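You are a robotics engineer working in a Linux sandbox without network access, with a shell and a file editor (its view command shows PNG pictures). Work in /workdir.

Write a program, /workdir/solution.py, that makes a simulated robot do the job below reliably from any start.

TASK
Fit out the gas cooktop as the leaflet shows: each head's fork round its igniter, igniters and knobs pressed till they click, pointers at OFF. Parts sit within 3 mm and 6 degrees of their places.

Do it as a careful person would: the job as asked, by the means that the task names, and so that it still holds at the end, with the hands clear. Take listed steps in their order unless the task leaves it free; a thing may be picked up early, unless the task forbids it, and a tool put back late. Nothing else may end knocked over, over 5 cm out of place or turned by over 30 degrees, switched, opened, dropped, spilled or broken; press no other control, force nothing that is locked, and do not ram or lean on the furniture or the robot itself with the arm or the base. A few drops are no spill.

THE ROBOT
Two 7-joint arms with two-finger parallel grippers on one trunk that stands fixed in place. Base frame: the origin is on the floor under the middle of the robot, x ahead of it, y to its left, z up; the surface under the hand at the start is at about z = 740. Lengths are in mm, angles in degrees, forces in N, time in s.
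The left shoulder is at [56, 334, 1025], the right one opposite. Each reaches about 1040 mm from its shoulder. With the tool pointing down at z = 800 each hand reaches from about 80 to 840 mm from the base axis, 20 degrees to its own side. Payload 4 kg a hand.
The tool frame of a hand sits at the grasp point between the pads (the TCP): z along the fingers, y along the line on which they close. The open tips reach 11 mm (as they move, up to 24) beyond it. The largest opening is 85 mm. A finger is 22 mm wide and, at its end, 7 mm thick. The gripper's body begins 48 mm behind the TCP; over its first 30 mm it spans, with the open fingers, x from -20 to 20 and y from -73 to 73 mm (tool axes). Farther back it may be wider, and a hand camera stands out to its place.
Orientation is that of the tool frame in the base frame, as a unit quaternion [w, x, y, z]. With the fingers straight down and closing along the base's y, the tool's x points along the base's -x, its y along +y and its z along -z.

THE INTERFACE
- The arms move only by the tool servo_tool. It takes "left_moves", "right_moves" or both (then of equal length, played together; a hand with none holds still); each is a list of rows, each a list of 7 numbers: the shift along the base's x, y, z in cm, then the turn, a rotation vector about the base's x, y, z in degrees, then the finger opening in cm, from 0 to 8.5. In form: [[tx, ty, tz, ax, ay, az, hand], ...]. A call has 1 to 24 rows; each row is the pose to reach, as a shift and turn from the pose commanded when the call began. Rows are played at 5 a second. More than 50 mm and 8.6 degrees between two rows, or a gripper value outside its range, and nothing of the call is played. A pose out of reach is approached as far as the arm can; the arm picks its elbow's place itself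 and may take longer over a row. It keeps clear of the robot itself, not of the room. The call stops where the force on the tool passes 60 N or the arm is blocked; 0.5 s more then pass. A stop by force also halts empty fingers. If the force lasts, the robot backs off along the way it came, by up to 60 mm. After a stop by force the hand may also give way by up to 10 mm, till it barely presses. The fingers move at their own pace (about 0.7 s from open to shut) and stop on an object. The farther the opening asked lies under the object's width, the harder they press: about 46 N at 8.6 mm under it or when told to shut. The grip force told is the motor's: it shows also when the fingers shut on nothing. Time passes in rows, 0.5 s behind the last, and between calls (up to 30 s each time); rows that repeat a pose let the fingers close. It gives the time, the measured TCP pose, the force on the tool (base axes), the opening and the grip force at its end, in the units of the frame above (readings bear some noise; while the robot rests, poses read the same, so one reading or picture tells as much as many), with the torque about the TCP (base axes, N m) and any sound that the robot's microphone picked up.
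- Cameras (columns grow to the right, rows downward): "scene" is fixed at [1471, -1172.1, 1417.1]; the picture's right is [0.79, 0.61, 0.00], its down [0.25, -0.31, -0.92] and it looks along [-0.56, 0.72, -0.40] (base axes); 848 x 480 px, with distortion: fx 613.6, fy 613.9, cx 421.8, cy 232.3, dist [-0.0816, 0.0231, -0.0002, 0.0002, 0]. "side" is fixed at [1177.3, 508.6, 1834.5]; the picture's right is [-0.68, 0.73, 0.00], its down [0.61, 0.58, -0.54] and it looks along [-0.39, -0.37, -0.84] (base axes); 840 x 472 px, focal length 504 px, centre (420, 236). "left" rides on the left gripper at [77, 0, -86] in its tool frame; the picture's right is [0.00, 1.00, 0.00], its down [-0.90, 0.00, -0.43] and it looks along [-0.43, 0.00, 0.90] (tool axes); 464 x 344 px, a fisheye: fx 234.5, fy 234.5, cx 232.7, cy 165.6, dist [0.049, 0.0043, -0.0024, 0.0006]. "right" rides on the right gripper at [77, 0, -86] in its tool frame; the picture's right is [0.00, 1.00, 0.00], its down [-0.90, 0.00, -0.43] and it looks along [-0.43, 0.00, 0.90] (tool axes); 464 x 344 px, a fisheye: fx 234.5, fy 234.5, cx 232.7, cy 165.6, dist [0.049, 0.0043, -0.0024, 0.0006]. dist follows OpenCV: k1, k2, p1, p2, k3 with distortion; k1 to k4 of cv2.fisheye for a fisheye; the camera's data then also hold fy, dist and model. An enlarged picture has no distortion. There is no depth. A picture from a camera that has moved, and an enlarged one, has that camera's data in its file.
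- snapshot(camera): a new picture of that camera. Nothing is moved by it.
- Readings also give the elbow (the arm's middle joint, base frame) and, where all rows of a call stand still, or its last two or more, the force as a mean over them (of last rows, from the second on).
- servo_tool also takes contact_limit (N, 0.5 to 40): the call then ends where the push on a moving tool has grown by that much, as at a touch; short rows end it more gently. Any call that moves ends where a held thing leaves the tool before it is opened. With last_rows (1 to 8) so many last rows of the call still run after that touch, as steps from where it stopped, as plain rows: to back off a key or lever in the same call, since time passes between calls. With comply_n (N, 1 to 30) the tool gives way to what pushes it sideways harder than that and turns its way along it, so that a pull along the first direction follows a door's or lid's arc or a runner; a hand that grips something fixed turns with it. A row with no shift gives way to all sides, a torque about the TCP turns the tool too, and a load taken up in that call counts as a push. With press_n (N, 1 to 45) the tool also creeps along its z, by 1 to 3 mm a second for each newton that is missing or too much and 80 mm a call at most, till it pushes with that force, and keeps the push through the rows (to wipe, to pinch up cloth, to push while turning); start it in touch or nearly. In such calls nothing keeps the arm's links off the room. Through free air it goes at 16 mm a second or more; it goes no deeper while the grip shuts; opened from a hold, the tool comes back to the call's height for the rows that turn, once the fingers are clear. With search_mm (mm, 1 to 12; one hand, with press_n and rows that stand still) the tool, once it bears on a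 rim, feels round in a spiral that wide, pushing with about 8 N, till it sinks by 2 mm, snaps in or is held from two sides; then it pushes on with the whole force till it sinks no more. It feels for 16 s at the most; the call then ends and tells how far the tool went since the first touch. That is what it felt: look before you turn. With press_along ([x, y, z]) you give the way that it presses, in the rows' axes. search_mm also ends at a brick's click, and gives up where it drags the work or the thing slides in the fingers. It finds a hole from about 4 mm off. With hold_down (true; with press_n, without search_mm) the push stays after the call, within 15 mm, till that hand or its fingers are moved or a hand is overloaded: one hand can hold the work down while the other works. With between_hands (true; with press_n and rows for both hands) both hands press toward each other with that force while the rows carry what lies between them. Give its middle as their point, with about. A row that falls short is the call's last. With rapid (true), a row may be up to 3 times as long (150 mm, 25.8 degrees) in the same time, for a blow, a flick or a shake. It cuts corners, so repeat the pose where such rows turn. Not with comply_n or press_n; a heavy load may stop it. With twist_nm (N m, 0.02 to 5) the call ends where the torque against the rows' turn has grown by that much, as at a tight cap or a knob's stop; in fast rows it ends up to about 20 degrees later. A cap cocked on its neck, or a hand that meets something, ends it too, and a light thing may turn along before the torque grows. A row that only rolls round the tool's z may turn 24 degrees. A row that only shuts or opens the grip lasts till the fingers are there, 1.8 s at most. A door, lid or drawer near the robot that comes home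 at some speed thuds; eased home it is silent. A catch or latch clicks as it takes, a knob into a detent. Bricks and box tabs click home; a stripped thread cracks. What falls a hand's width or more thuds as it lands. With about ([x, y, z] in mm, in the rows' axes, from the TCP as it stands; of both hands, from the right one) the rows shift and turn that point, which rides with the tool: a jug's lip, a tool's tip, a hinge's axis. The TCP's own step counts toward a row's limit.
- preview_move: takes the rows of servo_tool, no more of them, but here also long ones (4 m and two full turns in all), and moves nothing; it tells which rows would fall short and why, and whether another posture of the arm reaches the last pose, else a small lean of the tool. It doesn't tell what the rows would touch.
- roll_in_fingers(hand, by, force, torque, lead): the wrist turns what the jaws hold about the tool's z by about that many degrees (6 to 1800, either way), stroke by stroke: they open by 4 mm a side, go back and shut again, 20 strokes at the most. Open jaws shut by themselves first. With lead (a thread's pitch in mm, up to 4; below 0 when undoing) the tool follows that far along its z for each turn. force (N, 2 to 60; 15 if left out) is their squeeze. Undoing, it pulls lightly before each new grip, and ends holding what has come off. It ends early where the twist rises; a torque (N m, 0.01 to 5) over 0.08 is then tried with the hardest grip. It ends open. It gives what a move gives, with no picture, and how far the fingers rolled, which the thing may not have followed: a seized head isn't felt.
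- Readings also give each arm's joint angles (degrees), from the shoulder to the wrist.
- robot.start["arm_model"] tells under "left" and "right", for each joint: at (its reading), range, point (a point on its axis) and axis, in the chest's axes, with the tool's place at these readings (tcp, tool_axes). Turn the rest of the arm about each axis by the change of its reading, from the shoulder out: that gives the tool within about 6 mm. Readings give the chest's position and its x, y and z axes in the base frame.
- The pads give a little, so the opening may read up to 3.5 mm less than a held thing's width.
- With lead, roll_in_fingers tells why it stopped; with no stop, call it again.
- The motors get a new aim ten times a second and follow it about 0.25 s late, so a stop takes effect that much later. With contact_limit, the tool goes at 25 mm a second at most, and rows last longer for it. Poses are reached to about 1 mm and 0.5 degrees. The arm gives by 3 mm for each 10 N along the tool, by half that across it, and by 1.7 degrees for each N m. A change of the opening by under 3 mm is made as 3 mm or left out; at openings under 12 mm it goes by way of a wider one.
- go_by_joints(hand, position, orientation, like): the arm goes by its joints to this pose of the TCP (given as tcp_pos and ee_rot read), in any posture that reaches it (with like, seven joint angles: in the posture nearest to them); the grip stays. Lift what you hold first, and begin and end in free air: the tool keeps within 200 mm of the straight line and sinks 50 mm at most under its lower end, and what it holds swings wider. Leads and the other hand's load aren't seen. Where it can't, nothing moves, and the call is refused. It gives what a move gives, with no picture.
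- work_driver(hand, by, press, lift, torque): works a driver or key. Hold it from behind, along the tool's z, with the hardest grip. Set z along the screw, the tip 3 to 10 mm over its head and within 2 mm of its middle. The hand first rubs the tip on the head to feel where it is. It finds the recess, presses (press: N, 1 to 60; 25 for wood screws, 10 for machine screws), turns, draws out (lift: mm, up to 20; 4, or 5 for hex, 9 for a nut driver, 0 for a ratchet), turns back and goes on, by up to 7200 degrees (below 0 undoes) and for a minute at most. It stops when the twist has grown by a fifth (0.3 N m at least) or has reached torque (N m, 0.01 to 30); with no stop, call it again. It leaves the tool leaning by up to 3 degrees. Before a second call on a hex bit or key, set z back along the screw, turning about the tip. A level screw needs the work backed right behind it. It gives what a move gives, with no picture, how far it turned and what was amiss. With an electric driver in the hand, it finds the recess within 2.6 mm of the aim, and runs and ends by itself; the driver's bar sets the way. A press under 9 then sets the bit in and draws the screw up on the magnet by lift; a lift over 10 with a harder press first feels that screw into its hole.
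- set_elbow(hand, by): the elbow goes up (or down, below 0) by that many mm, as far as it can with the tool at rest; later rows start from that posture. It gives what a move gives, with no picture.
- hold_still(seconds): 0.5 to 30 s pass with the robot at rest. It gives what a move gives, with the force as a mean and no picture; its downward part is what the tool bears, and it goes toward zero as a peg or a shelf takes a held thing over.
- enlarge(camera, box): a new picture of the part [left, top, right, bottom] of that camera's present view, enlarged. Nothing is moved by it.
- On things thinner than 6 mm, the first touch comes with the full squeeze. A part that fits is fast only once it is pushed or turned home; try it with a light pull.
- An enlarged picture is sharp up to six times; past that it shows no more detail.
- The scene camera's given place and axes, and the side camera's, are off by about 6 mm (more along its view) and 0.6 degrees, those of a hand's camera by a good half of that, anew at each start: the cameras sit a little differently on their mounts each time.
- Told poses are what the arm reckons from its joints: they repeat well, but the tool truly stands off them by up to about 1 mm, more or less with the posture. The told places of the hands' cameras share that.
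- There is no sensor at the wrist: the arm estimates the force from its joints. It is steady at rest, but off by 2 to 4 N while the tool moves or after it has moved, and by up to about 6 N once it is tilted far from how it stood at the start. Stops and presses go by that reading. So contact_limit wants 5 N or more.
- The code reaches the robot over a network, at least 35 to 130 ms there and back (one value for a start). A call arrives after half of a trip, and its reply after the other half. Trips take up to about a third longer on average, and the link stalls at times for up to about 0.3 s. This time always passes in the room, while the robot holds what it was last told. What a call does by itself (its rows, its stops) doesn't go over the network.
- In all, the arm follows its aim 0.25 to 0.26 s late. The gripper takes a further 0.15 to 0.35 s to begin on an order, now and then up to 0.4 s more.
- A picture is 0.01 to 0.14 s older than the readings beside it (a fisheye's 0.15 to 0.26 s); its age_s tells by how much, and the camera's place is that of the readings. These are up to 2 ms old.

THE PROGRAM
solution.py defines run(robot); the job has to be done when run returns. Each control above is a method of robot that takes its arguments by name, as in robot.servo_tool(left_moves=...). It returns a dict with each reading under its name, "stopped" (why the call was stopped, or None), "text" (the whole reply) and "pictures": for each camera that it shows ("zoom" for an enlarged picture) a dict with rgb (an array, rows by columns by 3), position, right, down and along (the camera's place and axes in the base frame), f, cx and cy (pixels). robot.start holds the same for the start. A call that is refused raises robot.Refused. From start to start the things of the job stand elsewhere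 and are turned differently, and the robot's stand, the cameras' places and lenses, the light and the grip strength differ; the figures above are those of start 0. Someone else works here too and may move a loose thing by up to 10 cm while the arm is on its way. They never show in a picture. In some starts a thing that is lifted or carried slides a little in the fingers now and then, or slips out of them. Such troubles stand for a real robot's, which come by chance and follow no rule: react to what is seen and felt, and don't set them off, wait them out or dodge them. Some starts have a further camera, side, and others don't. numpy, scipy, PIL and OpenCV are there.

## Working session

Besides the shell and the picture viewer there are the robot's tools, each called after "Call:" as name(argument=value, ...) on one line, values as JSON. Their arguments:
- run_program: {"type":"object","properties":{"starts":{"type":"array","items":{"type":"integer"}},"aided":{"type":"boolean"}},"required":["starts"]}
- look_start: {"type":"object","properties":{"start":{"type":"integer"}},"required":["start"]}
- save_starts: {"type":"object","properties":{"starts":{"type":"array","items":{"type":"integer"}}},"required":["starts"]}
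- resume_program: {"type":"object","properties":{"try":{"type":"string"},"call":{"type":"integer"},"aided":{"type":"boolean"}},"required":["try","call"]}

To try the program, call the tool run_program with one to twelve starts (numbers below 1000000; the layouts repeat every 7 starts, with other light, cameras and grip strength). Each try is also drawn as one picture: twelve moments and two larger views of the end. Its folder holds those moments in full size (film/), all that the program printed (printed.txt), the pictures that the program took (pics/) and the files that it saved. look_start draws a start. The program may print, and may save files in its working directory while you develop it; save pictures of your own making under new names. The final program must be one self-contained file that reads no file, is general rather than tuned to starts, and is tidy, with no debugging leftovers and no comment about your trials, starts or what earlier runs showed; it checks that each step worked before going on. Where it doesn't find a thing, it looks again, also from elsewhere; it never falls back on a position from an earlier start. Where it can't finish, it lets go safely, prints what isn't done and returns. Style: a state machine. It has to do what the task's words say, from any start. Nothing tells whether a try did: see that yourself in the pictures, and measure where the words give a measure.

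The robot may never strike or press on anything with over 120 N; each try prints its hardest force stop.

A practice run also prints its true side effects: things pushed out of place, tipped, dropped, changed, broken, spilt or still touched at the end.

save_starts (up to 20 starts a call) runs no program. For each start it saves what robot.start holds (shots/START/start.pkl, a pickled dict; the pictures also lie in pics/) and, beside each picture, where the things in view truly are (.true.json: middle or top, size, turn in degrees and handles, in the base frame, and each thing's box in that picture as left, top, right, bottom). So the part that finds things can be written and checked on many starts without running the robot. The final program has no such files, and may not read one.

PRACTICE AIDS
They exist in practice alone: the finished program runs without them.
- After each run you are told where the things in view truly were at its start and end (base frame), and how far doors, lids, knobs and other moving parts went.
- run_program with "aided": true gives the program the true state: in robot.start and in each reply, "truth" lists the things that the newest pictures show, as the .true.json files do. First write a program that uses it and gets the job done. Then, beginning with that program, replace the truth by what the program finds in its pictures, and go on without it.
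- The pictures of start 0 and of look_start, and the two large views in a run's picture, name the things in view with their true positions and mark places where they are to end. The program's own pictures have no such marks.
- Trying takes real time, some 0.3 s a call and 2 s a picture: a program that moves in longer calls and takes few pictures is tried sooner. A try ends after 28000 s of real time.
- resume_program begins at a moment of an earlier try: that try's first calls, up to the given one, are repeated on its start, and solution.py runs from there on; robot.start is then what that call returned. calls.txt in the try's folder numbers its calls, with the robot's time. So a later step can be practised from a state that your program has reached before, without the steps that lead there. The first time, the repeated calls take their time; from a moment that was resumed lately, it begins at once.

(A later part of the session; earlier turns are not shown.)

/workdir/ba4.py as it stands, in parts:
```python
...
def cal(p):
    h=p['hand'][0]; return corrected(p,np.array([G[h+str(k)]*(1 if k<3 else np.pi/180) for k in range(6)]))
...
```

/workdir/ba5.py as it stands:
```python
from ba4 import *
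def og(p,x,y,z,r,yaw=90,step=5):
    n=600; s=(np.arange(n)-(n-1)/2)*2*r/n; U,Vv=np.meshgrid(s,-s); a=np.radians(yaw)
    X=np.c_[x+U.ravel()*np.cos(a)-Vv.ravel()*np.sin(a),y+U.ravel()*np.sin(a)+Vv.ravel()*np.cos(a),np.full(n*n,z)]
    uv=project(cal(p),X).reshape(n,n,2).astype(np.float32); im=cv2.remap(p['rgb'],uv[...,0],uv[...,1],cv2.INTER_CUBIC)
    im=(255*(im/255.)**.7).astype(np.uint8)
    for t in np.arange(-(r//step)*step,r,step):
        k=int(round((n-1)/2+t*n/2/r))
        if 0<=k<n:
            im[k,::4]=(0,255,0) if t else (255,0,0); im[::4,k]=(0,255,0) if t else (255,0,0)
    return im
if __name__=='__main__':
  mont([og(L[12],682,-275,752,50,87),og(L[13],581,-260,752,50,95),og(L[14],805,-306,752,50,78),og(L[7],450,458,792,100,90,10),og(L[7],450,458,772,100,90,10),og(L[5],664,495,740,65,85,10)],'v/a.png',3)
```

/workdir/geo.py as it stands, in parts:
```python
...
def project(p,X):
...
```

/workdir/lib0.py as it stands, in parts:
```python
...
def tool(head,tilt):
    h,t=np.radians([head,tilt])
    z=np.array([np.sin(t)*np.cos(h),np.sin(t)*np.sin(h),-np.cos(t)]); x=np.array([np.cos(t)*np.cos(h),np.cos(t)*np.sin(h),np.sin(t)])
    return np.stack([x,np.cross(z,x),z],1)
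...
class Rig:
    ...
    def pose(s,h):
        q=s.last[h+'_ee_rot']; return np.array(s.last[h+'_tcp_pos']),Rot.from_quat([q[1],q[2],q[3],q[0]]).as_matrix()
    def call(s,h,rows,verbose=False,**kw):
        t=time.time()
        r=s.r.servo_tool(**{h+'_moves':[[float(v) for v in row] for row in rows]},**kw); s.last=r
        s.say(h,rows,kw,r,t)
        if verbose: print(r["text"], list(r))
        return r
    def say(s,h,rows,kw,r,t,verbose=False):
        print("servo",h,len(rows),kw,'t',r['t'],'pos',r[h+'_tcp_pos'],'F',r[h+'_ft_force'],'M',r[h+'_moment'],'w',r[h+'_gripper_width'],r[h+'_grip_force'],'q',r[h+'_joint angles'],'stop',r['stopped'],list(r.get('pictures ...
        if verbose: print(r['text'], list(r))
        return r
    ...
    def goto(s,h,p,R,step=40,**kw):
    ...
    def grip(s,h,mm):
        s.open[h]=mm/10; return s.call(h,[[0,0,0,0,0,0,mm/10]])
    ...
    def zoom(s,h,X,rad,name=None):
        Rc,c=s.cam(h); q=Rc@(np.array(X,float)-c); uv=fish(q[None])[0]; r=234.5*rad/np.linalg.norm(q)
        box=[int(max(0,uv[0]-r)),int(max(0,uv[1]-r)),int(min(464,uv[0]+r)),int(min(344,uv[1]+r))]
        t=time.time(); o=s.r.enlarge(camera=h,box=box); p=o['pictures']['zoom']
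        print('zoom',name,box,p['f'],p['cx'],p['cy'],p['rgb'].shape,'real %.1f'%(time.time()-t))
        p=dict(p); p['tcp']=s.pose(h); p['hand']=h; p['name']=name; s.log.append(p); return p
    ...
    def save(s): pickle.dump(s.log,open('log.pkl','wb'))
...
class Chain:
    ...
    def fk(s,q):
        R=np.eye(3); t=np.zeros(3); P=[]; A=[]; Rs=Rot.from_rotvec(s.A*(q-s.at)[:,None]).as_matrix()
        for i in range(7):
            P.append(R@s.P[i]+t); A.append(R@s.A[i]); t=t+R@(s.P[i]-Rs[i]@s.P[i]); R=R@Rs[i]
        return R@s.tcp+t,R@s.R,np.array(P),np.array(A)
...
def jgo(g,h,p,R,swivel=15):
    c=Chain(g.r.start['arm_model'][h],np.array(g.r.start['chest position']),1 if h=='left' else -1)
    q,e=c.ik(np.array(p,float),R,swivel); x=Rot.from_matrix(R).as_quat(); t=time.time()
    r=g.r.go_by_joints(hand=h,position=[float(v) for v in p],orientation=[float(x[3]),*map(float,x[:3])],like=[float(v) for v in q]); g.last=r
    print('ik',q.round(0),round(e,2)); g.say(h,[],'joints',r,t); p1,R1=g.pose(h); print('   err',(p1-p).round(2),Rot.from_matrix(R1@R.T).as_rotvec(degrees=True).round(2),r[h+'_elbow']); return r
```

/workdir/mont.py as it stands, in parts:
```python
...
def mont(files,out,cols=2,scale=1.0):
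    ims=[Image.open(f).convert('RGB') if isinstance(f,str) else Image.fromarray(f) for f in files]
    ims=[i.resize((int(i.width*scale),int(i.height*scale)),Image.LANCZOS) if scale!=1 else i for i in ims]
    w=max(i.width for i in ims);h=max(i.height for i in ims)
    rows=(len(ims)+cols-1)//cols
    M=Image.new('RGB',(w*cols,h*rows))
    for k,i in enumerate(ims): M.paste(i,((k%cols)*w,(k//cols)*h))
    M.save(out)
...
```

```bash
cd /workdir; R=runs/005_start1; grep -v '^\(left_\|right_\|chest\|t:\|zoom\|left j\)' $R/printed.txt | sed 's/stop None \[\]//; s/^servo//' | cut -c1-200 | head -78; python3 -c "
import pickle; from mont import mont
L=pickle.load(open('$R/log.pkl','rb')); print([(i,p['name']) for i,p in enumerate(L)])
mont([p['rgb'] for p in L[7:] if 'underw' not in p['name']],'v/a.png',5,0.8)"
```

```text
ik [-22.  26. -27.  69.  12.  87.  -3.] 0.02
 left 0 joints t 9.4 pos [540.5, 380.0, 1080.0] F [0.6, -0.8, 0.8] M [0.17, -0.04, -0.01] w 85.1 0.1 q [-21.8, 26.0, -26.4, 69.3, 11.1, 87.0, -2.8]  real 4.0
   err [0.5 0.  0. ] [-0.23 -0.11  0.  ] [227.0, 402.9, 1404.0]
ik [-22.  26. -27.  69.  12.  87.  -3.] 0.02
 right 0 joints t 17.5 pos [540.1, -379.9, 1080.1] F [-0.1, 0.9, -0.5] M [-0.33, 0.04, -0.01] w 85.1 0.1 q [-21.7, 26.1, -26.8, 69.2, 11.5, 87.3, -3.1]  real 3.7
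   err [0.1 0.1 0.1] [-0.11  0.11  0.  ] [228.1, -402.9, 1404.0]
ik [  5.  31. -26.  90.  22.  43. -19.] 0.01
 left 0 joints t 20.5 pos [599.6, 119.6, 949.6] F [-0.2, -0.3, 0.5] M [0.05, -0.12, 0.09] w 85.1 0.0 q [4.1, 31.3, -27.1, 90.2, 23.1, 43.3, -20.0]  real 1.7
   err [-0.4 -0.4 -0.4] [0.11 0.1  0.25] [276.0, 321.2, 1386.1]
 left 0 still t 22.2 pos [599.7, 120.1, 950.0] F [0.1, -0.3, 0.6] M [0.03, -0.09, 0.09] w 85.1 0.2 q [4.0, 31.3, -27.2, 90.2, 23.1, 43.3, -19.9]  real 0.7
 left 0 still t 23.9 pos [599.7, 120.1, 950.0] F [-0.2, -0.4, 0.5] M [0.03, -0.14, 0.1] w 85.1 0.1 q [4.0, 31.3, -27.2, 90.2, 23.1, 43.3, -19.9]  real 0.6
ik [ 20.  48. -18.  68.  26.  43. -25.] 0.02
 left 0 joints t 25.9 pos [699.8, 0.2, 900.1] F [0.1, -0.2, 1.3] M [0.07, -0.06, 0.19] w 85.1 0.1 q [20.5, 48.0, -17.1, 68.2, 25.1, 42.4, -24.7]  real 0.9
   err [-0.2  0.2  0.1] [ 0.03 -0.11  0.07] [354.0, 226.1, 1307.9]
 left 1 {} t 26.6 pos [699.7, 0.1, 900.0] F [0.3, -0.2, 1.3] M [0.08, -0.04, 0.2] w 85.1 0.0 q [20.5, 47.9, -17.1, 68.2, 25.1, 42.3, -24.8]  real 0.4
 left 0 still t 27.7 pos [699.7, 0.1, 900.0] F [0.3, -0.2, 1.2] M [0.06, -0.06, 0.2] w 85.1 0.1 q [20.5, 47.9, -17.1, 68.2, 25.1, 42.3, -24.8]  real 0.4
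 left 1 {} t 29.1 pos [699.7, 0.1, 900.0] F [0.2, -0.2, 1.3] M [0.08, -0.07, 0.2] w 60.3 0.0 q [20.5, 47.9, -17.1, 68.2, 25.1, 42.3, -24.8]  real 0.6
 left 0 still t 30.2 pos [699.7, 0.1, 900.0] F [0.3, -0.1, 1.4] M [0.07, -0.05, 0.19] w 60.3 0.1 q [20.5, 47.9, -17.1, 68.2, 25.1, 42.3, -24.8]  real 0.6
 left 1 {} t 31.4 pos [699.7, 0.1, 900.0] F [0.2, -0.2, 1.3] M [0.08, -0.07, 0.2] w 40.3 0.0 q [20.5, 47.9, -17.1, 68.2, 25.1, 42.3, -24.8]  real 0.5
 left 0 still t 32.5 pos [699.7, 0.1, 900.0] F [0.3, -0.2, 1.4] M [0.07, -0.05, 0.19] w 40.3 0.0 q [20.5, 47.9, -17.1, 68.2, 25.1, 42.3, -24.8]  real 0.5
 left 1 {} t 33.9 pos [699.7, 0.1, 900.0] F [0.2, -0.2, 1.3] M [0.07, -0.07, 0.2] w 20.4 0.1 q [20.5, 47.9, -17.1, 68.2, 25.1, 42.3, -24.8]  real 0.6
 left 0 still t 34.9 pos [699.7, 0.1, 900.0] F [0.3, -0.1, 1.3] M [0.07, -0.04, 0.2] w 20.4 0.0 q [20.5, 47.9, -17.1, 68.2, 25.1, 42.3, -24.8]  real 0.5
 left 1 {} t 36.3 pos [699.7, 0.1, 900.0] F [0.3, -0.1, 1.4] M [0.06, -0.03, 0.18] w 0.0 29.0 q [20.5, 47.9, -17.1, 68.2, 25.1, 42.3, -24.8]  real 0.8
 left 0 still t 37.4 pos [699.7, 0.1, 900.0] F [0.2, 0.0, 1.4] M [0.05, -0.03, 0.19] w 0.0 28.3 q [20.5, 47.9, -17.1, 68.2, 25.1, 42.3, -24.8]  real 0.6
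 left 4 {} t 39.0 pos [740.1, -59.9, 829.6] F [0.3, -0.6, 0.8] M [0.11, 0.02, 0.14] w 0.0 28.7 q [24.1, 61.7, -17.9, 52.2, 25.5, 44.3, -19.2]  real 1.0
   err [ 0.1  0.1 -0.4] [0.12 0.14 0.07]
 left 10 {'contact_limit': 6} t 41.0 pos [740.6, -60.4, 812.3] F [-0.2, -0.4, 1.4] M [0.16, -0.12, 0.02] w 0.0 28.1 q [24.2, 63.0, -17.3, 52.6, 25.6, 42.7, -19.5] stop stopped in row 7 (left hand): th
   err [ 0.6 -0.4 22.3] [0.12 0.14 0.07]
stopped in row 7 (left hand): the force on the tool changed by as much as was asked; the commanded pose now lies on the row's line, as far along as the tool got
 left 0 still t 42.1 pos [740.6, -60.5, 812.3] F [0.2, -1.0, 0.7] M [0.15, -0.12, 0.04] w 0.0 28.7 q [24.2, 62.9, -17.3, 52.8, 25.6, 42.5, -19.6]  real 1.1
 left 3 {} t 43.2 pos [740.6, -60.5, 812.3] F [-0.7, -0.3, 3.1] M [0.15, -0.12, 0.03] w 0.0 28.9 q [24.3, 62.9, -17.2, 52.8, 25.6, 42.4, -19.6]  real 1.0
[0.046, 0.954, -0.21, 0.211]
 left 3 {} t 44.4 pos [740.6, -60.5, 812.3] F [-1.8, 0.3, 5.2] M [0.17, -0.09, 0.02] w 0.0 28.4 q [24.3, 62.9, -17.2, 52.9, 25.6, 42.3, -19.7]  real 1.0
[0.046, 0.954, -0.21, 0.211]
 left 3 {} t 45.5 pos [740.6, -60.5, 812.3] F [-2.8, 1.0, 7.4] M [0.18, -0.03, 0.01] w 0.0 29.1 q [24.3, 62.9, -17.1, 52.9, 25.6, 42.3, -19.7]  real 1.1
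[0.046, 0.954, -0.21, 0.211]
 left 3 {} t 46.7 pos [740.5, -60.5, 812.3] F [-3.9, 1.6, 9.6] M [0.2, -0.01, 0.04] w 0.0 28.7 q [24.3, 62.9, -17.1, 53.0, 25.6, 42.2, -19.7]  real 1.1
[0.046, 0.954, -0.21, 0.211]
 left 3 {} t 47.8 pos [740.2, -60.2, 824.3] F [1.0, -0.2, -0.3] M [0.05, -0.08, 0.09] w 0.0 28.5 q [24.2, 62.0, -17.4, 52.5, 25.2, 43.6, -19.2]  real 1.1
 left 3 {} t 49.0 pos [739.7, -59.7, 899.6] F [-0.7, -1.7, -0.1] M [0.27, -0.18, 0.36] w 0.0 28.7 q [23.9, 57.6, -19.1, 48.1, 23.2, 52.2, -16.0]  real 0.7
   err [-0.3  0.3 -0.4] [-0.16  0.07 -0.35]
 left 1 {} t 50.3 pos [739.7, -59.6, 899.9] F [-0.7, -1.6, -0.2] M [0.26, -0.16, 0.34] w 50.0 0.0 q [23.9, 57.5, -19.1, 48.1, 23.2, 52.2, -16.0]  real 0.6
ik [-20.  33. -26.  98.  25.  33. -19.] 0.02
 left 0 joints t 53.5 pos [620.1, 350.8, 900.2] F [-1.6, -0.3, -0.5] M [0.03, -0.43, 0.1] w 50.0 0.0 q [-18.5, 32.4, -23.7, 98.4, 23.0, 33.0, -17.1]  real 1.4
   err [0.1 0.8 0.2] [-0.04 -0.04  0.23] [269.8, 407.0, 1380.9]
 left 1 {} t 54.6 pos [619.8, 350.3, 899.7] F [-0.8, -0.9, -0.5] M [0.12, -0.35, 0.18] w 30.0 0.0 q [-18.5, 32.4, -23.6, 98.5, 23.1, 33.0, -17.2]  real 0.7
 left 5 {} t 56.3 pos [734.2, 274.4, 846.7] F [0.1, -0.8, 0.6] M [0.09, -0.05, 0.15] w 30.0 0.0 q [-4.0, 48.8, -18.1, 75.9, 25.1, 38.9, -22.7]  real 0.8
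   err [ 0.36 -0.6  -0.21] [ 0.15 -0.04 -0.21]
 left 3 {} t 57.5 pos [733.8, 275.2, 797.5] F [-0.5, -0.5, -0.1] M [0.08, -0.24, 0.2] w 30.0 0.1 q [-3.7, 52.8, -17.2, 77.9, 28.4, 33.2, -25.7]  real 0.5
   err [-0.04  0.2   0.59] [ 0.06 -0.04 -0.34]
 left 3 {'contact_limit': 8} t 58.6 pos [733.5, 274.8, 786.5] F [-0.3, -0.9, 0.3] M [0.18, -0.21, 0.2] w 30.0 0.2 q [-3.6, 53.8, -16.8, 77.9, 28.2, 32.3, -26.2]  real 0.5
   err [-0.34 -0.2  -0.41] [-0.38  0.19  0.17]
 left 1 {} t 60.0 pos [733.6, 275.0, 786.5] F [-0.3, -0.8, 0.4] M [0.16, -0.22, 0.2] w 12.6 39.0 q [-3.6, 53.8, -16.8, 77.9, 28.2, 32.3, -26.2]  real 1.0
 left 0 still t 61.0 pos [733.6, 275.0, 786.5] F [-0.2, -0.7, 0.4] M [0.16, -0.2, 0.2] w 12.6 39.2 q [-3.6, 53.8, -16.8, 77.9, 28.2, 32.3, -26.2]  real 0.7
 left 6 {} t 62.9 pos [733.7, 275.4, 807.3] F [0.4, -0.1, 0.0] M [-0.08, -0.05, 0.18] w 12.6 38.9 q [-3.7, 51.8, -17.1, 77.8, 27.8, 34.0, -25.7]  real 1.4
   err [-0.14  0.4   0.39] [-0.04 -0.17  0.23]
 left 3 {} t 64.0 pos [733.9, 274.6, 886.9] F [0.0, -0.8, 0.0] M [0.04, -0.12, 0.12] w 12.6 39.0 q [-5.1, 46.3, -20.4, 73.1, 24.4, 44.6, -21.3]  real 1.0
   err [ 0.06 -0.4  -0.01] [ 0.04  0.19 -0.23]
 left 0 still t 65.1 pos [733.9, 274.5, 886.8] F [0.1, -0.9, 0.1] M [0.05, -0.1, 0.12] w 12.6 38.7 q [-5.1, 46.3, -20.4, 73.1, 24.4, 44.6, -21.3]  real 1.0
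ik [-31.  33. -26. 103. -67.  47. 120.] 0.0
 left 0 joints t 73.5 pos [620.2, 200.0, 1019.9] F [-1.1, -2.2, -0.2] M [0.2, -0.24, 0.3] w 12.6 38.0 q [-31.4, 32.7, -26.2, 102.8, -66.6, 46.2, 120.1]  real 7.1
   err [ 0.2  0.  -0.1] [ 0.17 -0.1   0.1 ] [249.0, 452.0, 1380.9]
ik [ -7.  64. -15.  76. -70.  69. 135.] 0.03
 right 0 joints t 81.2 pos [640.4, -19.9, 899.8] F [1.0, 0.1, 1.4] M [-0.22, -0.09, 0.17] w 85.1 0.0 q [-7.9, 64.5, -17.3, 75.8, -68.7, 67.5, 134.9]  real 6.5
   err [ 0.4  0.1 -0.2] [-0.11  0.05 -0.06] [434.9, -388.0, 1208.0]
 left 0 still t 82.3 pos [620.1, 200.0, 1019.9] F [-0.9, -2.2, 1.0] M [0.41, -0.21, 0.36] w 12.6 38.8 q [-31.4, 32.7, -26.3, 102.8, -66.6, 46.2, 120.1]  real 1.1
ik [-11.  23. -31.  81.  16.  70. -22.] 0.04
 right 0 joints t 91.0 pos [560.3, -249.7, 1050.0] F [-0.7, 0.6, 1.3] M [-0.22, -0.04, -0.05] w 85.1 0.0 q [-10.2, 23.3, -30.5, 80.7, 15.3, 69.9, -21.4]  real 6.9
   err [0.3 0.3 0. ] [0.23 0.13 0.02] [220.3, -365.0, 1413.0]
ik [ -5.  44. -20.  70.  21.  49. -19.] 0.0
 left 0 joints t 99.0 pos [733.3, 275.0, 927.0] F [-1.1, -0.7, -1.0] M [0.03, -0.28, 0.09] w 12.6 38.6 q [-4.7, 43.5, -20.0, 70.4, 21.7, 49.3, -19.0]  real 7.1
   err [-0.54  0.    0.09] [ 0.13 -0.15 -0.09] [347.0, 359.0, 1331.1]
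 left 5 {} t 100.5 pos [734.0, 275.1, 807.0] F [-1.4, -0.5, 0.3] M [0.02, -0.16, 0.14] w 12.6 39.1 q [-2.3, 51.7, -14.7, 77.4, 24.5, 34.0, -23.5]  real 1.4
   err [0.16 0.1  0.09] [0.07 0.08 0.25]
 left 2 {} t 101.5 pos [733.9, 275.2, 806.8] F [-1.5, -0.4, 0.4] M [-0.01, -0.15, 0.09] w 12.6 39.0 q [-2.6, 51.7, -15.1, 77.4, 24.5, 34.0, -22.9]  real 0.7
   err [ 0.06  0.2  -0.11] [ 0.15  0.08 -0.21]
 left 7 {'contact_limit': 8} t 103.4 pos [733.8, 274.7, 786.8] F [-0.5, -0.7, 0.3] M [0.12, -0.1, 0.21] w 12.6 38.8 q [-2.3, 53.3, -14.2, 78.4, 24.9, 30.9, -23.6]  real 1.5
   err [-0.04 -0.3  -0.11] [-0.21 -0.15 -0.15]
[(0, 'w'), (1, 'n'), (2, 'n'), (3, 'w'), (4, 'n'), (5, 'n'), (6, 'raw'), (7, 'fing85'), (8, 'fing60'), (9, 'fing40'), (10, 'fing20'), (11, 'fing0'), (12, 'ign_grip'), (13, 'ign_held'), (14, 'ign_under'), (15, 'ign_underw'), (16, 'knob_grip'), (17, 'knob_held'), (18, 'knob_under'), (19, 'knob_underw'), (20, 'cap_grip'), (21, 'cap_held'), (22, 'cap_under'), (23, 'cap_underw')]
```

View /workdir/v/a.png

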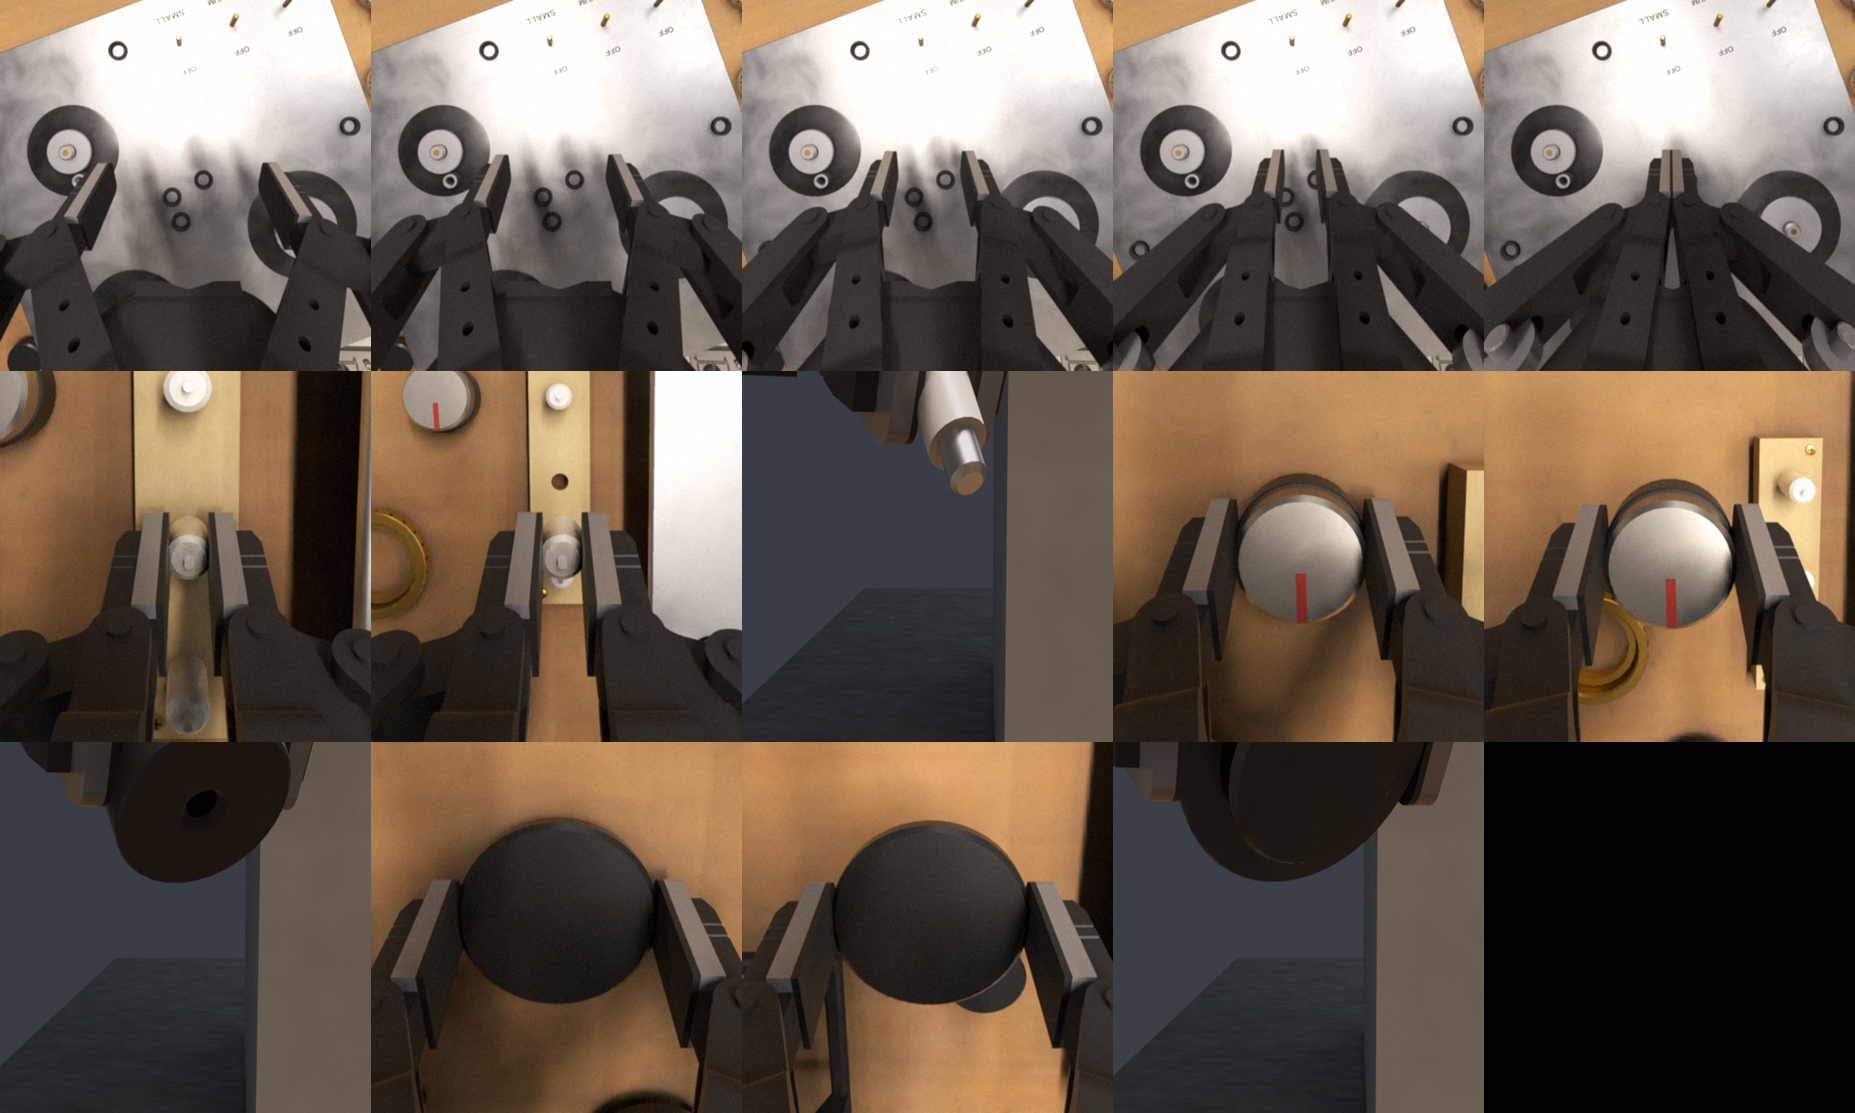

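```bash
cd /workdir; cat > ba6.py <<'E'
from ba5 import *
M5=pickle.load(open('runs/005_start1/log.pkl','rb'))
def shift(A,B):
    k=B['f']/A['f']; v,u=np.mgrid[0:464,0:464]; c,d=ray(B,np.c_[u.ravel(),v.ravel()]); uv=project(A,np.array(A['position'])+d*100).reshape(464,464,2).astype(np.float32)
    w=cv2.remap(A['rgb'][...,1].astype(np.float32),uv[...,0],uv[...,1],cv2.INTER_CUBIC)
    t=cv2.GaussianBlur(B['rgb'][...,1].astype(np.float32),(0,0),k*.7)
    _,m=cv2.findTransformECC(t,w,np.eye(2,3,dtype=np.float32),cv2.MOTION_TRANSLATION); return round(k,2),m[:,2].round(2),(m[:,2]/(k-1+1e-6)).round(2)
for a,b in ((0,1),(3,4),(3,5),(4,5),(1,4),(6,4),(6,5),(6,3)): print(a,b,shift(M5[a],M5[b]))
ims=[]
for p,w in zip(M5[7:12]+[M5[17],M5[21]],(85.1,60.3,40.3,20.4,0,37.5,55.5)):
    e=11+np.sqrt(57.5**2-(w/2-5.7)**2)-44; t,R=p['tcp']; q=cal(p); im=cv2.resize(p['rgb'],None,fx=2,fy=2,interpolation=cv2.INTER_CUBIC); im=(255*(im/255.)**.6).astype(np.uint8)
    for s in(-1,1):
        for C in ([[11,0,0],[11,7,0],[11,7,-37.5],[11,0,-37.5]],[[11,0,0],[-11,0,0],[-11,0,-37.5],[11,0,-37.5]]):
            C=np.array(C,float); C[:,1]=s*(C[:,1]+w/2); C[:,2]+=e
            cv2.polylines(im,[((project(q,t+C@R.T)+.5)*2*8-4).astype(np.int32)],True,(0,255,0),1,cv2.LINE_AA,3)
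    ims.append(im[250:700])
mont([ims[i] for i in (0,2,4,5)],'v/a.png',2)
from lib0 import Chain
d=pickle.load(open('shots/1/start.pkl','rb')); c=Chain(d['arm_model']['left'],np.array(d['chest position']),1)
t,R,P,A=c.fk(np.radians([24.3, 62.9, -17.1, 52.9, 25.6, 42.3, -19.7])); J=np.vstack([np.cross(A,t-P).T/1000,A.T])
for kb,ks in ((1,1),(1,.5),(1,.25),(1,.1)):
    K=np.linalg.inv(J@np.diag([1/kb]*4+[1/ks]*3)@J.T); f=K@[0,0,1,0,0,0]; print(ks,(f/f[2]*8.9).round(2),1100/f[2])
E
python3 ba6.py
```

```text
0 1 (4.39, array([-1.62, -1.45], dtype=float32), array([-0.48, -0.43], dtype=float32))
3 4 (4.39, array([-1.5 , -1.04], dtype=float32), array([-0.44, -0.31], dtype=float32))
3 5 (7.57, array([-11.66,  -0.17], dtype=float32), array([-1.78, -0.03], dtype=float32))
4 5 (1.72, array([ 2.  , -1.56], dtype=float32), array([ 2.77, -2.15], dtype=float32))
1 4 (1.0, array([-2.22,  0.65], dtype=float32), array([-2.217113e+06,  6.532026e+05], dtype=float32))
6 4 (4.28, array([-3.37, -2.25], dtype=float32), array([-1.03, -0.69], dtype=float32))Traceback (most recent call last):
  File "/workdir/ba6.py", line 8, in <module>
    for a,b in ((0,1),(3,4),(3,5),(4,5),(1,4),(6,4),(6,5),(6,3)): print(a,b,shift(M5[a],M5[b]))
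                                                                            ~~~~~^^^^^^^^^^^^^
  File "/workdir/ba6.py", line 7, in shift
    _,m=cv2.findTransformECC(t,w,np.eye(2,3,dtype=np.float32),cv2.MOTION_TRANSLATION); return round(k,2),m[:,2].round(2),(m[:,2]/(k-1+1e-6)).round(2)
        ~~~~~~~~~~~~~~~~~~~~^^^^^^^^^^^^^^^^^^^^^^^^^^^^^^^^^^^^^^^^^^^^^^^^^^^^^^^^^
cv2.error: OpenCV(4.12.0) /io/opencv/modules/video/src/ecc.cpp:589: error: (-7:Iterations do not converge) The algorithm stopped before its convergence. The correlation is going to be minimized. Images may be uncorrelated or non-overlapped in function 'findTransformECC'
```

View /workdir/v/a.png

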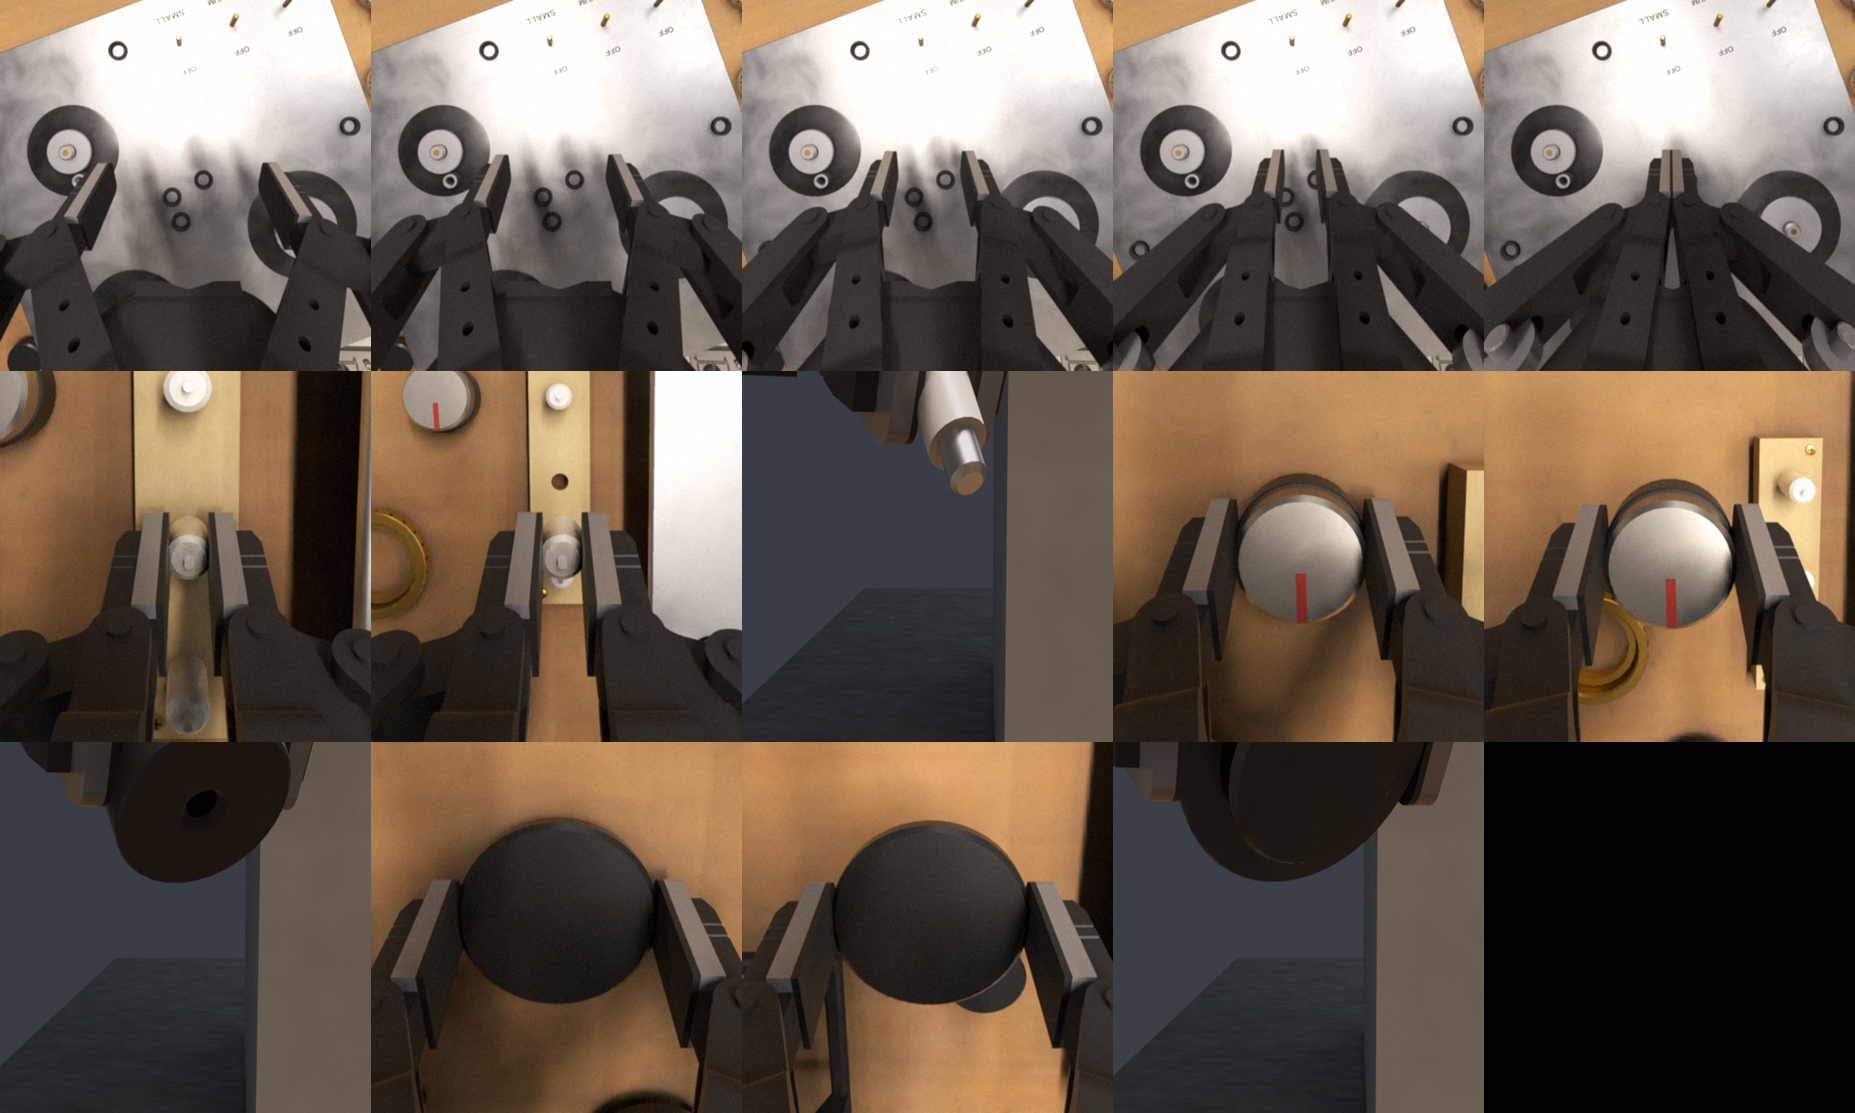

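```bash
cd /workdir; sed -i 's/^for a,b in ((0,1).*$//' ba6.py; python3 ba6.py
```

```text
1 [11.41 -4.83  8.9   2.99  7.2  -0.99] 183.99942486552504
0.5 [ 9.52 -3.84  8.9   2.27  6.05 -0.92] 273.05936390174264
0.25 [ 7.46 -3.    8.9   1.71  4.78 -0.72] 363.02660481710615
0.1 [ 5.21 -2.28  8.9   1.27  3.37 -0.39] 455.71174053603164
```

View /workdir/v/a.png

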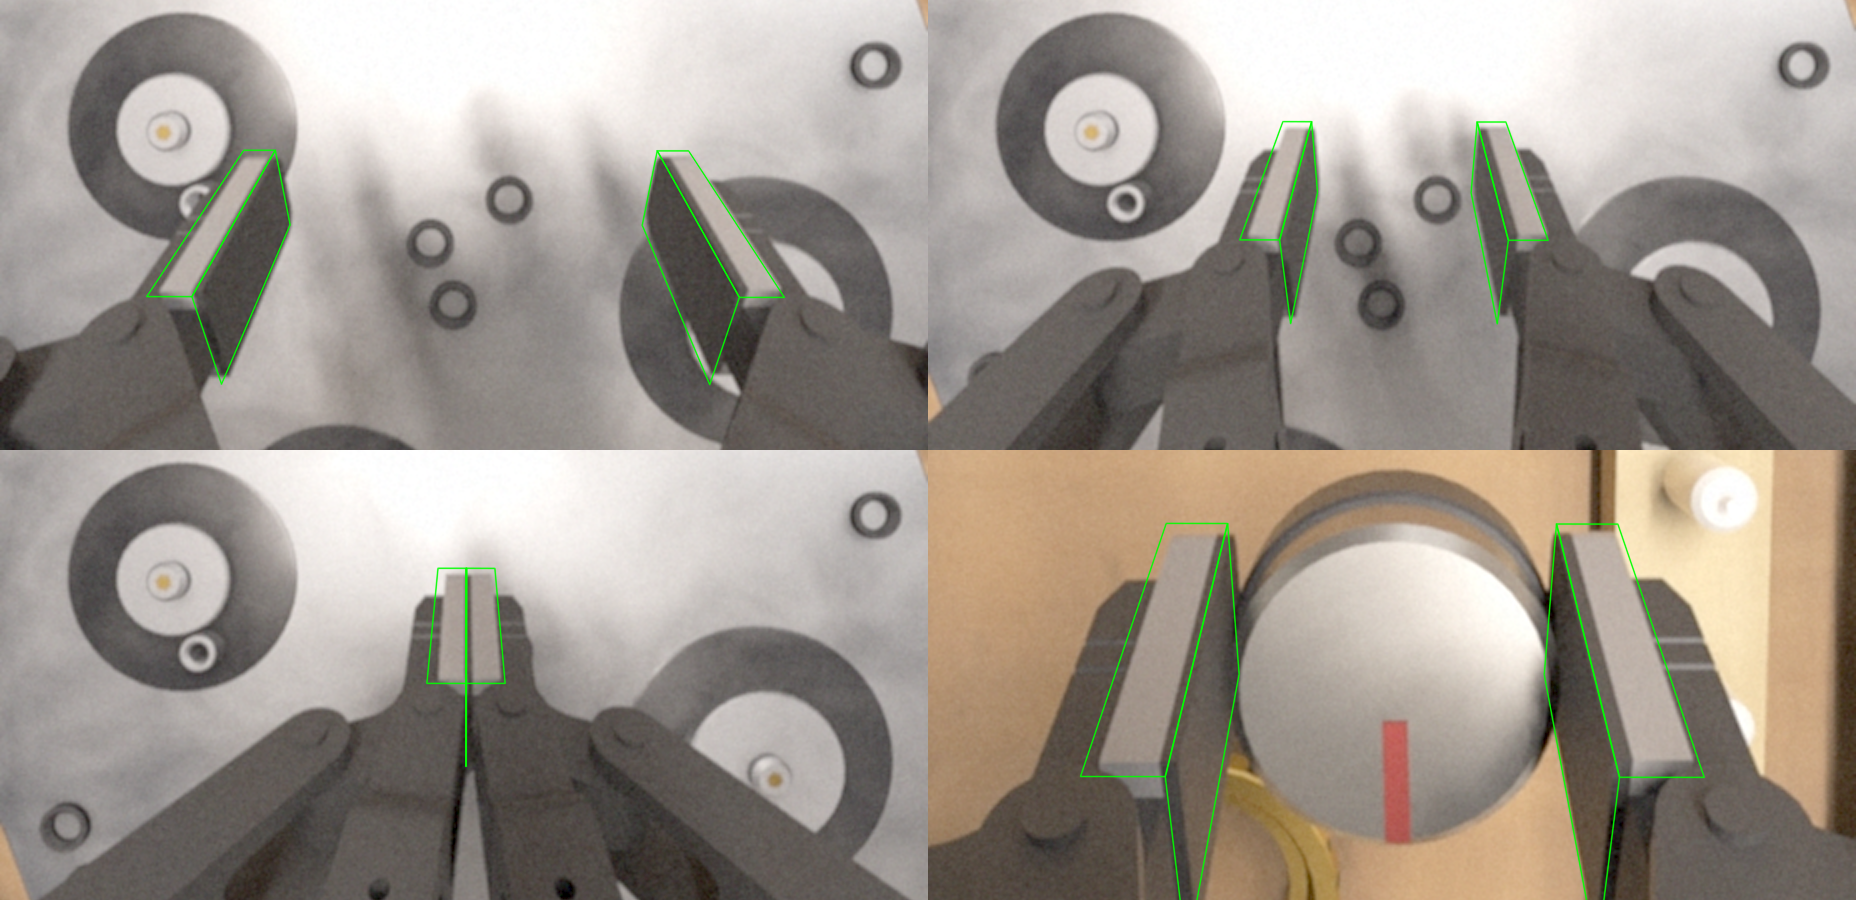

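```bash
cd /workdir; python3 - <<'E'
from lib0 import *
d=pickle.load(open('shots/1/start.pkl','rb')); c=Chain(d['arm_model']['left'],np.array(d['chest position']),1)
t,R,P,A=c.fk(np.radians([24.3, 62.9, -17.1, 52.9, 25.6, 42.3, -19.7])); J=np.cross(A,t+R[:,2]*24-P).T/1000
for kb,ks in ((1,1),(1,.5),(1,.25),(1,.1)):
    K=np.linalg.inv(J@np.diag([1/kb]*4+[1/ks]*3)@J.T); f=K@[0,0,1]; print(ks,(f/f[2]*8.9).round(2),1100/f[2])
E
cat lib0.py > solution.py; cat >> solution.py <<'E'
def run(robot):
    g=Rig(robot)
    def still(h,t=0.5):
        t0=time.time(); g.last=robot.hold_still(seconds=t); g.say(h,[],'still',g.last,t0)
    def txt(r): print('TEXT',[l for l in r['text'].split('\n') if not l.startswith(('left','right','chest','t:'))],[k for k in r if not k.startswith(('left','right','chest'))], r['left_ee_rot'],r['right_ee_rot'])
    a=np.radians(90.29); c=np.array([655.9,11.8])
    def W(x,y,z): return np.array([c[0]+x*np.cos(a)-y*np.sin(a),c[1]+x*np.sin(a)+y*np.cos(a),z])
    try:
        h='left'
        jgo(g,'left',[540,380,1080],tool(0,0)); jgo(g,'right',[540,-380,1080],tool(0,0))
        g.grip(h,30)
        for X,S,head,mode in (([740,275],W(105,148,0),-20,0),([785,275],W(105,-57,0),-20,1),([695,275],W(-105,118,0),-35,2)):
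            R=tool(0,20); off=np.array([0,0,770.])-R[:,2]*18; p=np.array([*X,0])+off
            jgo(g,h,p+[0,0,100],R); g.goto(h,p+[0,0,10],R); g.goto(h,p,R,step=4,contact_limit=8); r=g.grip(h,0)
            p1,R1=g.pose(h); rel=R1.T@(np.array([*X,747])-p1)
            g.goto(h,p+[0,0,20],R,step=5);g.goto(h,p+[0,0,120],R)
            R=tool(head,20); q=S+[0,0,793.5]-R@rel
            jgo(g,h,q+[0,0,80],R); g.goto(h,q+[0,0,10],R); still(h); g.zoom(h,S+[0,0,790],70,'hover'); g.goto(h,q+[0,0,3],R)
            r=g.goto(h,q-[0,0,14],R,step=2,contact_limit=6); txt(r); print('seated z would be',q[2]-8)
            if mode==0:
                for k in range(14):
                    r=g.call(h,[[0,0,-.2,0,0,0,0]]*3); txt(r)
                    if 'click' in r['text'] or r['stopped']: break
            elif mode==1:
                for F in (10,20,30):
                    r=g.call(h,[[0,0,0,0,0,0,0]]*10,press_n=F,press_along=[0,0,-1]); txt(r)
                    if 'click' in r['text']: break
            else:
                r=g.call(h,[[0,0,0,0,0,0,0]]*5,press_n=35,press_along=[0,0,-1],search_mm=3); txt(r)
            still(h); g.zoom(h,S+[0,0,790],70,'pressed')
            txt(g.grip(h,30)); still(h); g.goto(h,q+[0,0,80],R); still(h); g.zoom(h,S+[0,0,790],50,'after')
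    finally: g.save()
E
```

```text
1 [-9.51  5.63  8.9 ] 355.1411083529052
0.5 [-8.26  4.77  8.9 ] 402.589564799868
0.25 [-6.9   3.83  8.9 ] 454.12033761047167
0.1 [-5.41  2.81  8.9 ] 510.2907537702359
```

Call:
run_program(starts=[1], aided=true)

```text
start 1: the program ran to its end; ended at 117 s after 78 calls; force stops 0; side effects: none; picture: runs/006_start1/film.png
truly, at the start (base frame, mm): gas cooktop middle [655.0, 12.0, 772.0], turned 90.0 degrees; large burner head middle [805.0, -306.0, 746.0], turned 78.0 degrees; large burner cap middle [412.0, -279.0, 746.0], turned 80.0 degrees; pan grate middle [769.0, -488.0, 766.0], turned 79.0 degrees; medium burner head middle [682.0, -275.0, 746.0], turned 87.0 degrees; medium burner cap middle [608.0, 322.0, 746.0], turned 74.0 degrees; pan grate middle [478.0, -460.0, 766.0], turned 98.0 degrees; small burner head middle [581.0, -260.0, 746.0], turned 95.0 degrees; small burner cap middle [514.0, 290.0, 746.0], turned 106.0 degrees; pan grate middle [450.0, 458.0, 766.0], turned 90.0 degrees; flame ring middle [693.0, 380.0, 747.0], turned 97.0 degrees; wok ring middle [664.0, 495.0, 752.0], turned 85.0 degrees; igniter middle [785.0, 275.0, 763.0], turned 90.0 degrees; burner knob middle [909.0, 331.0, 752.0], turned 88.0 degrees; igniter middle [740.0, 275.0, 763.0], turned 90.0 degrees; burner knob middle [786.0, 337.0, 752.0], turned 92.0 degrees
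truly, at the end (base frame, mm): gas cooktop middle [655.0, 12.0, 772.0], turned 90.0 degrees; large burner head middle [805.0, -306.0, 746.0], turned 78.0 degrees; large burner cap middle [412.0, -279.0, 746.0], turned 80.0 degrees; pan grate middle [769.0, -488.0, 766.0], turned 79.0 degrees; medium burner head middle [682.0, -275.0, 746.0], turned 87.0 degrees; medium burner cap middle [608.0, 322.0, 746.0], turned 74.0 degrees; pan grate middle [478.0, -460.0, 766.0], turned 98.0 degrees; small burner head middle [581.0, -260.0, 746.0], turned 95.0 degrees; small burner cap middle [514.0, 290.0, 746.0], turned 106.0 degrees; pan grate middle [450.0, 458.0, 766.0], turned 90.0 degrees; flame ring middle [693.0, 380.0, 747.0], turned 97.0 degrees; wok ring middle [664.0, 495.0, 752.0], turned 85.0 degrees; igniter middle [712.0, 117.0, 804.0], turned 75.0 degrees; burner knob middle [909.0, 331.0, 752.0], turned 88.0 degrees; igniter middle [507.0, 117.0, 804.0], turned 56.0 degrees; burner knob middle [786.0, 337.0, 752.0], turned 92.0 degrees
 stop stopped in row 5 (left hand): the force on the tool changed by as much as was asked; the commanded pose now lies on the row's line, as far along as the tool got [] real 1.4
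   err [ 0.39  0.12 14.57] [-0.07  0.09 -0.01]
TEXT ["stopped in row 5 (left hand): the force on the tool changed by as much as was asked; the commanded pose now lies on the row's line, as far along as the tool got"] ['stopped', 'text', 't', 'stopped in row 5 (left hand)', 'truth', 'pictures'] [0.053, 0.939, -0.296, 0.165] [-0.001, 1.0, 0.001, -0.002]
seated z would be 824.9270640735342
servo left 5 {'press_n': 35, 'press_along': [0, 0, -1], 'search_mm': 3} t 111.3 pos [532.6, -89.2, 826.5] F [0.1, -1.3, 0.2] M [0.19, -0.11, 0.21] w 12.6 38.3 q [33.6, 45.1, -15.3, 88.4, 27.9, 29.4, -30.1] stop stopped in row 5 (left hand): it sank and bears again, or is held from two sides; the commanded pose is now the measured one [] real 5.2
TEXT ['the left tool went since the first touch: [-1.6, 1.6, -7.1]', 'heard: snap', 'stopped in row 5 (left hand): it sank and bears again, or is held from two sides; the commanded pose is now the measured one'] ['stopped', 'text', 't', 'the left tool went since the first touch', 'heard', 'stopped in row 5 (left hand)', 'truth', 'pictures'] [0.056, 0.938, -0.295, 0.172] [-0.001, 1.0, 0.001, -0.002]
servo left 0 still t 112.3 pos [532.6, -89.2, 826.5] F [-0.1, -1.3, 0.0] M [0.21, -0.1, 0.22] w 12.6 38.7 q [33.6, 45.1, -15.3, 88.4, 27.9, 29.4, -30.1] stop None [] real 1.2
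zoom pressed [122, 89, 344, 311] 403.8 231.0 152.7 (464, 464, 3) real 0.5
servo left 1 {} t 113.5 pos [532.6, -89.2, 826.5] F [-0.2, -1.2, 0.1] M [0.24, -0.05, 0.24] w 30.0 0.0 q [33.6, 45.1, -15.3, 88.4, 27.9, 29.4, -30.1] stop None [] real 0.8
TEXT [] ['stopped', 'text', 't', 'truth', 'pictures'] [0.055, 0.938, -0.294, 0.172] [-0.001, 1.0, 0.001, -0.002]
servo left 0 still t 114.6 pos [532.6, -89.1, 826.5] F [-0.1, -1.1, 0.2] M [0.21, -0.02, 0.22] w 30.0 0.1 q [33.6, 45.1, -15.3, 88.4, 27.9, 29.4, -30.1] stop None [] real 0.5
servo left 4 {} t 116.0 pos [534.6, -91.1, 913.3] F [-0.2, -0.3, -0.1] M [-0.02, -0.15, 0.18] w 30.0 0.1 q [31.2, 39.3, -20.0, 81.3, 23.4, 43.3, -24.6] stop None [] real 0.7
   err [ 0.49 -0.38  0.37] [-0.06  0.11  0.02]
servo left 0 still t 117.0 pos [534.8, -91.1, 912.9] F [-0.2, -0.2, -0.2] M [-0.02, -0.16, 0.19] w 30.0 0.1 q [31.2, 39.4, -20.0, 81.4, 23.4, 43.2, -24.6] stop None [] real 0.5
zoom after [182, 131, 282, 232] 1044.3 235.1 157.2 (464, 464, 3) real 0.5
```

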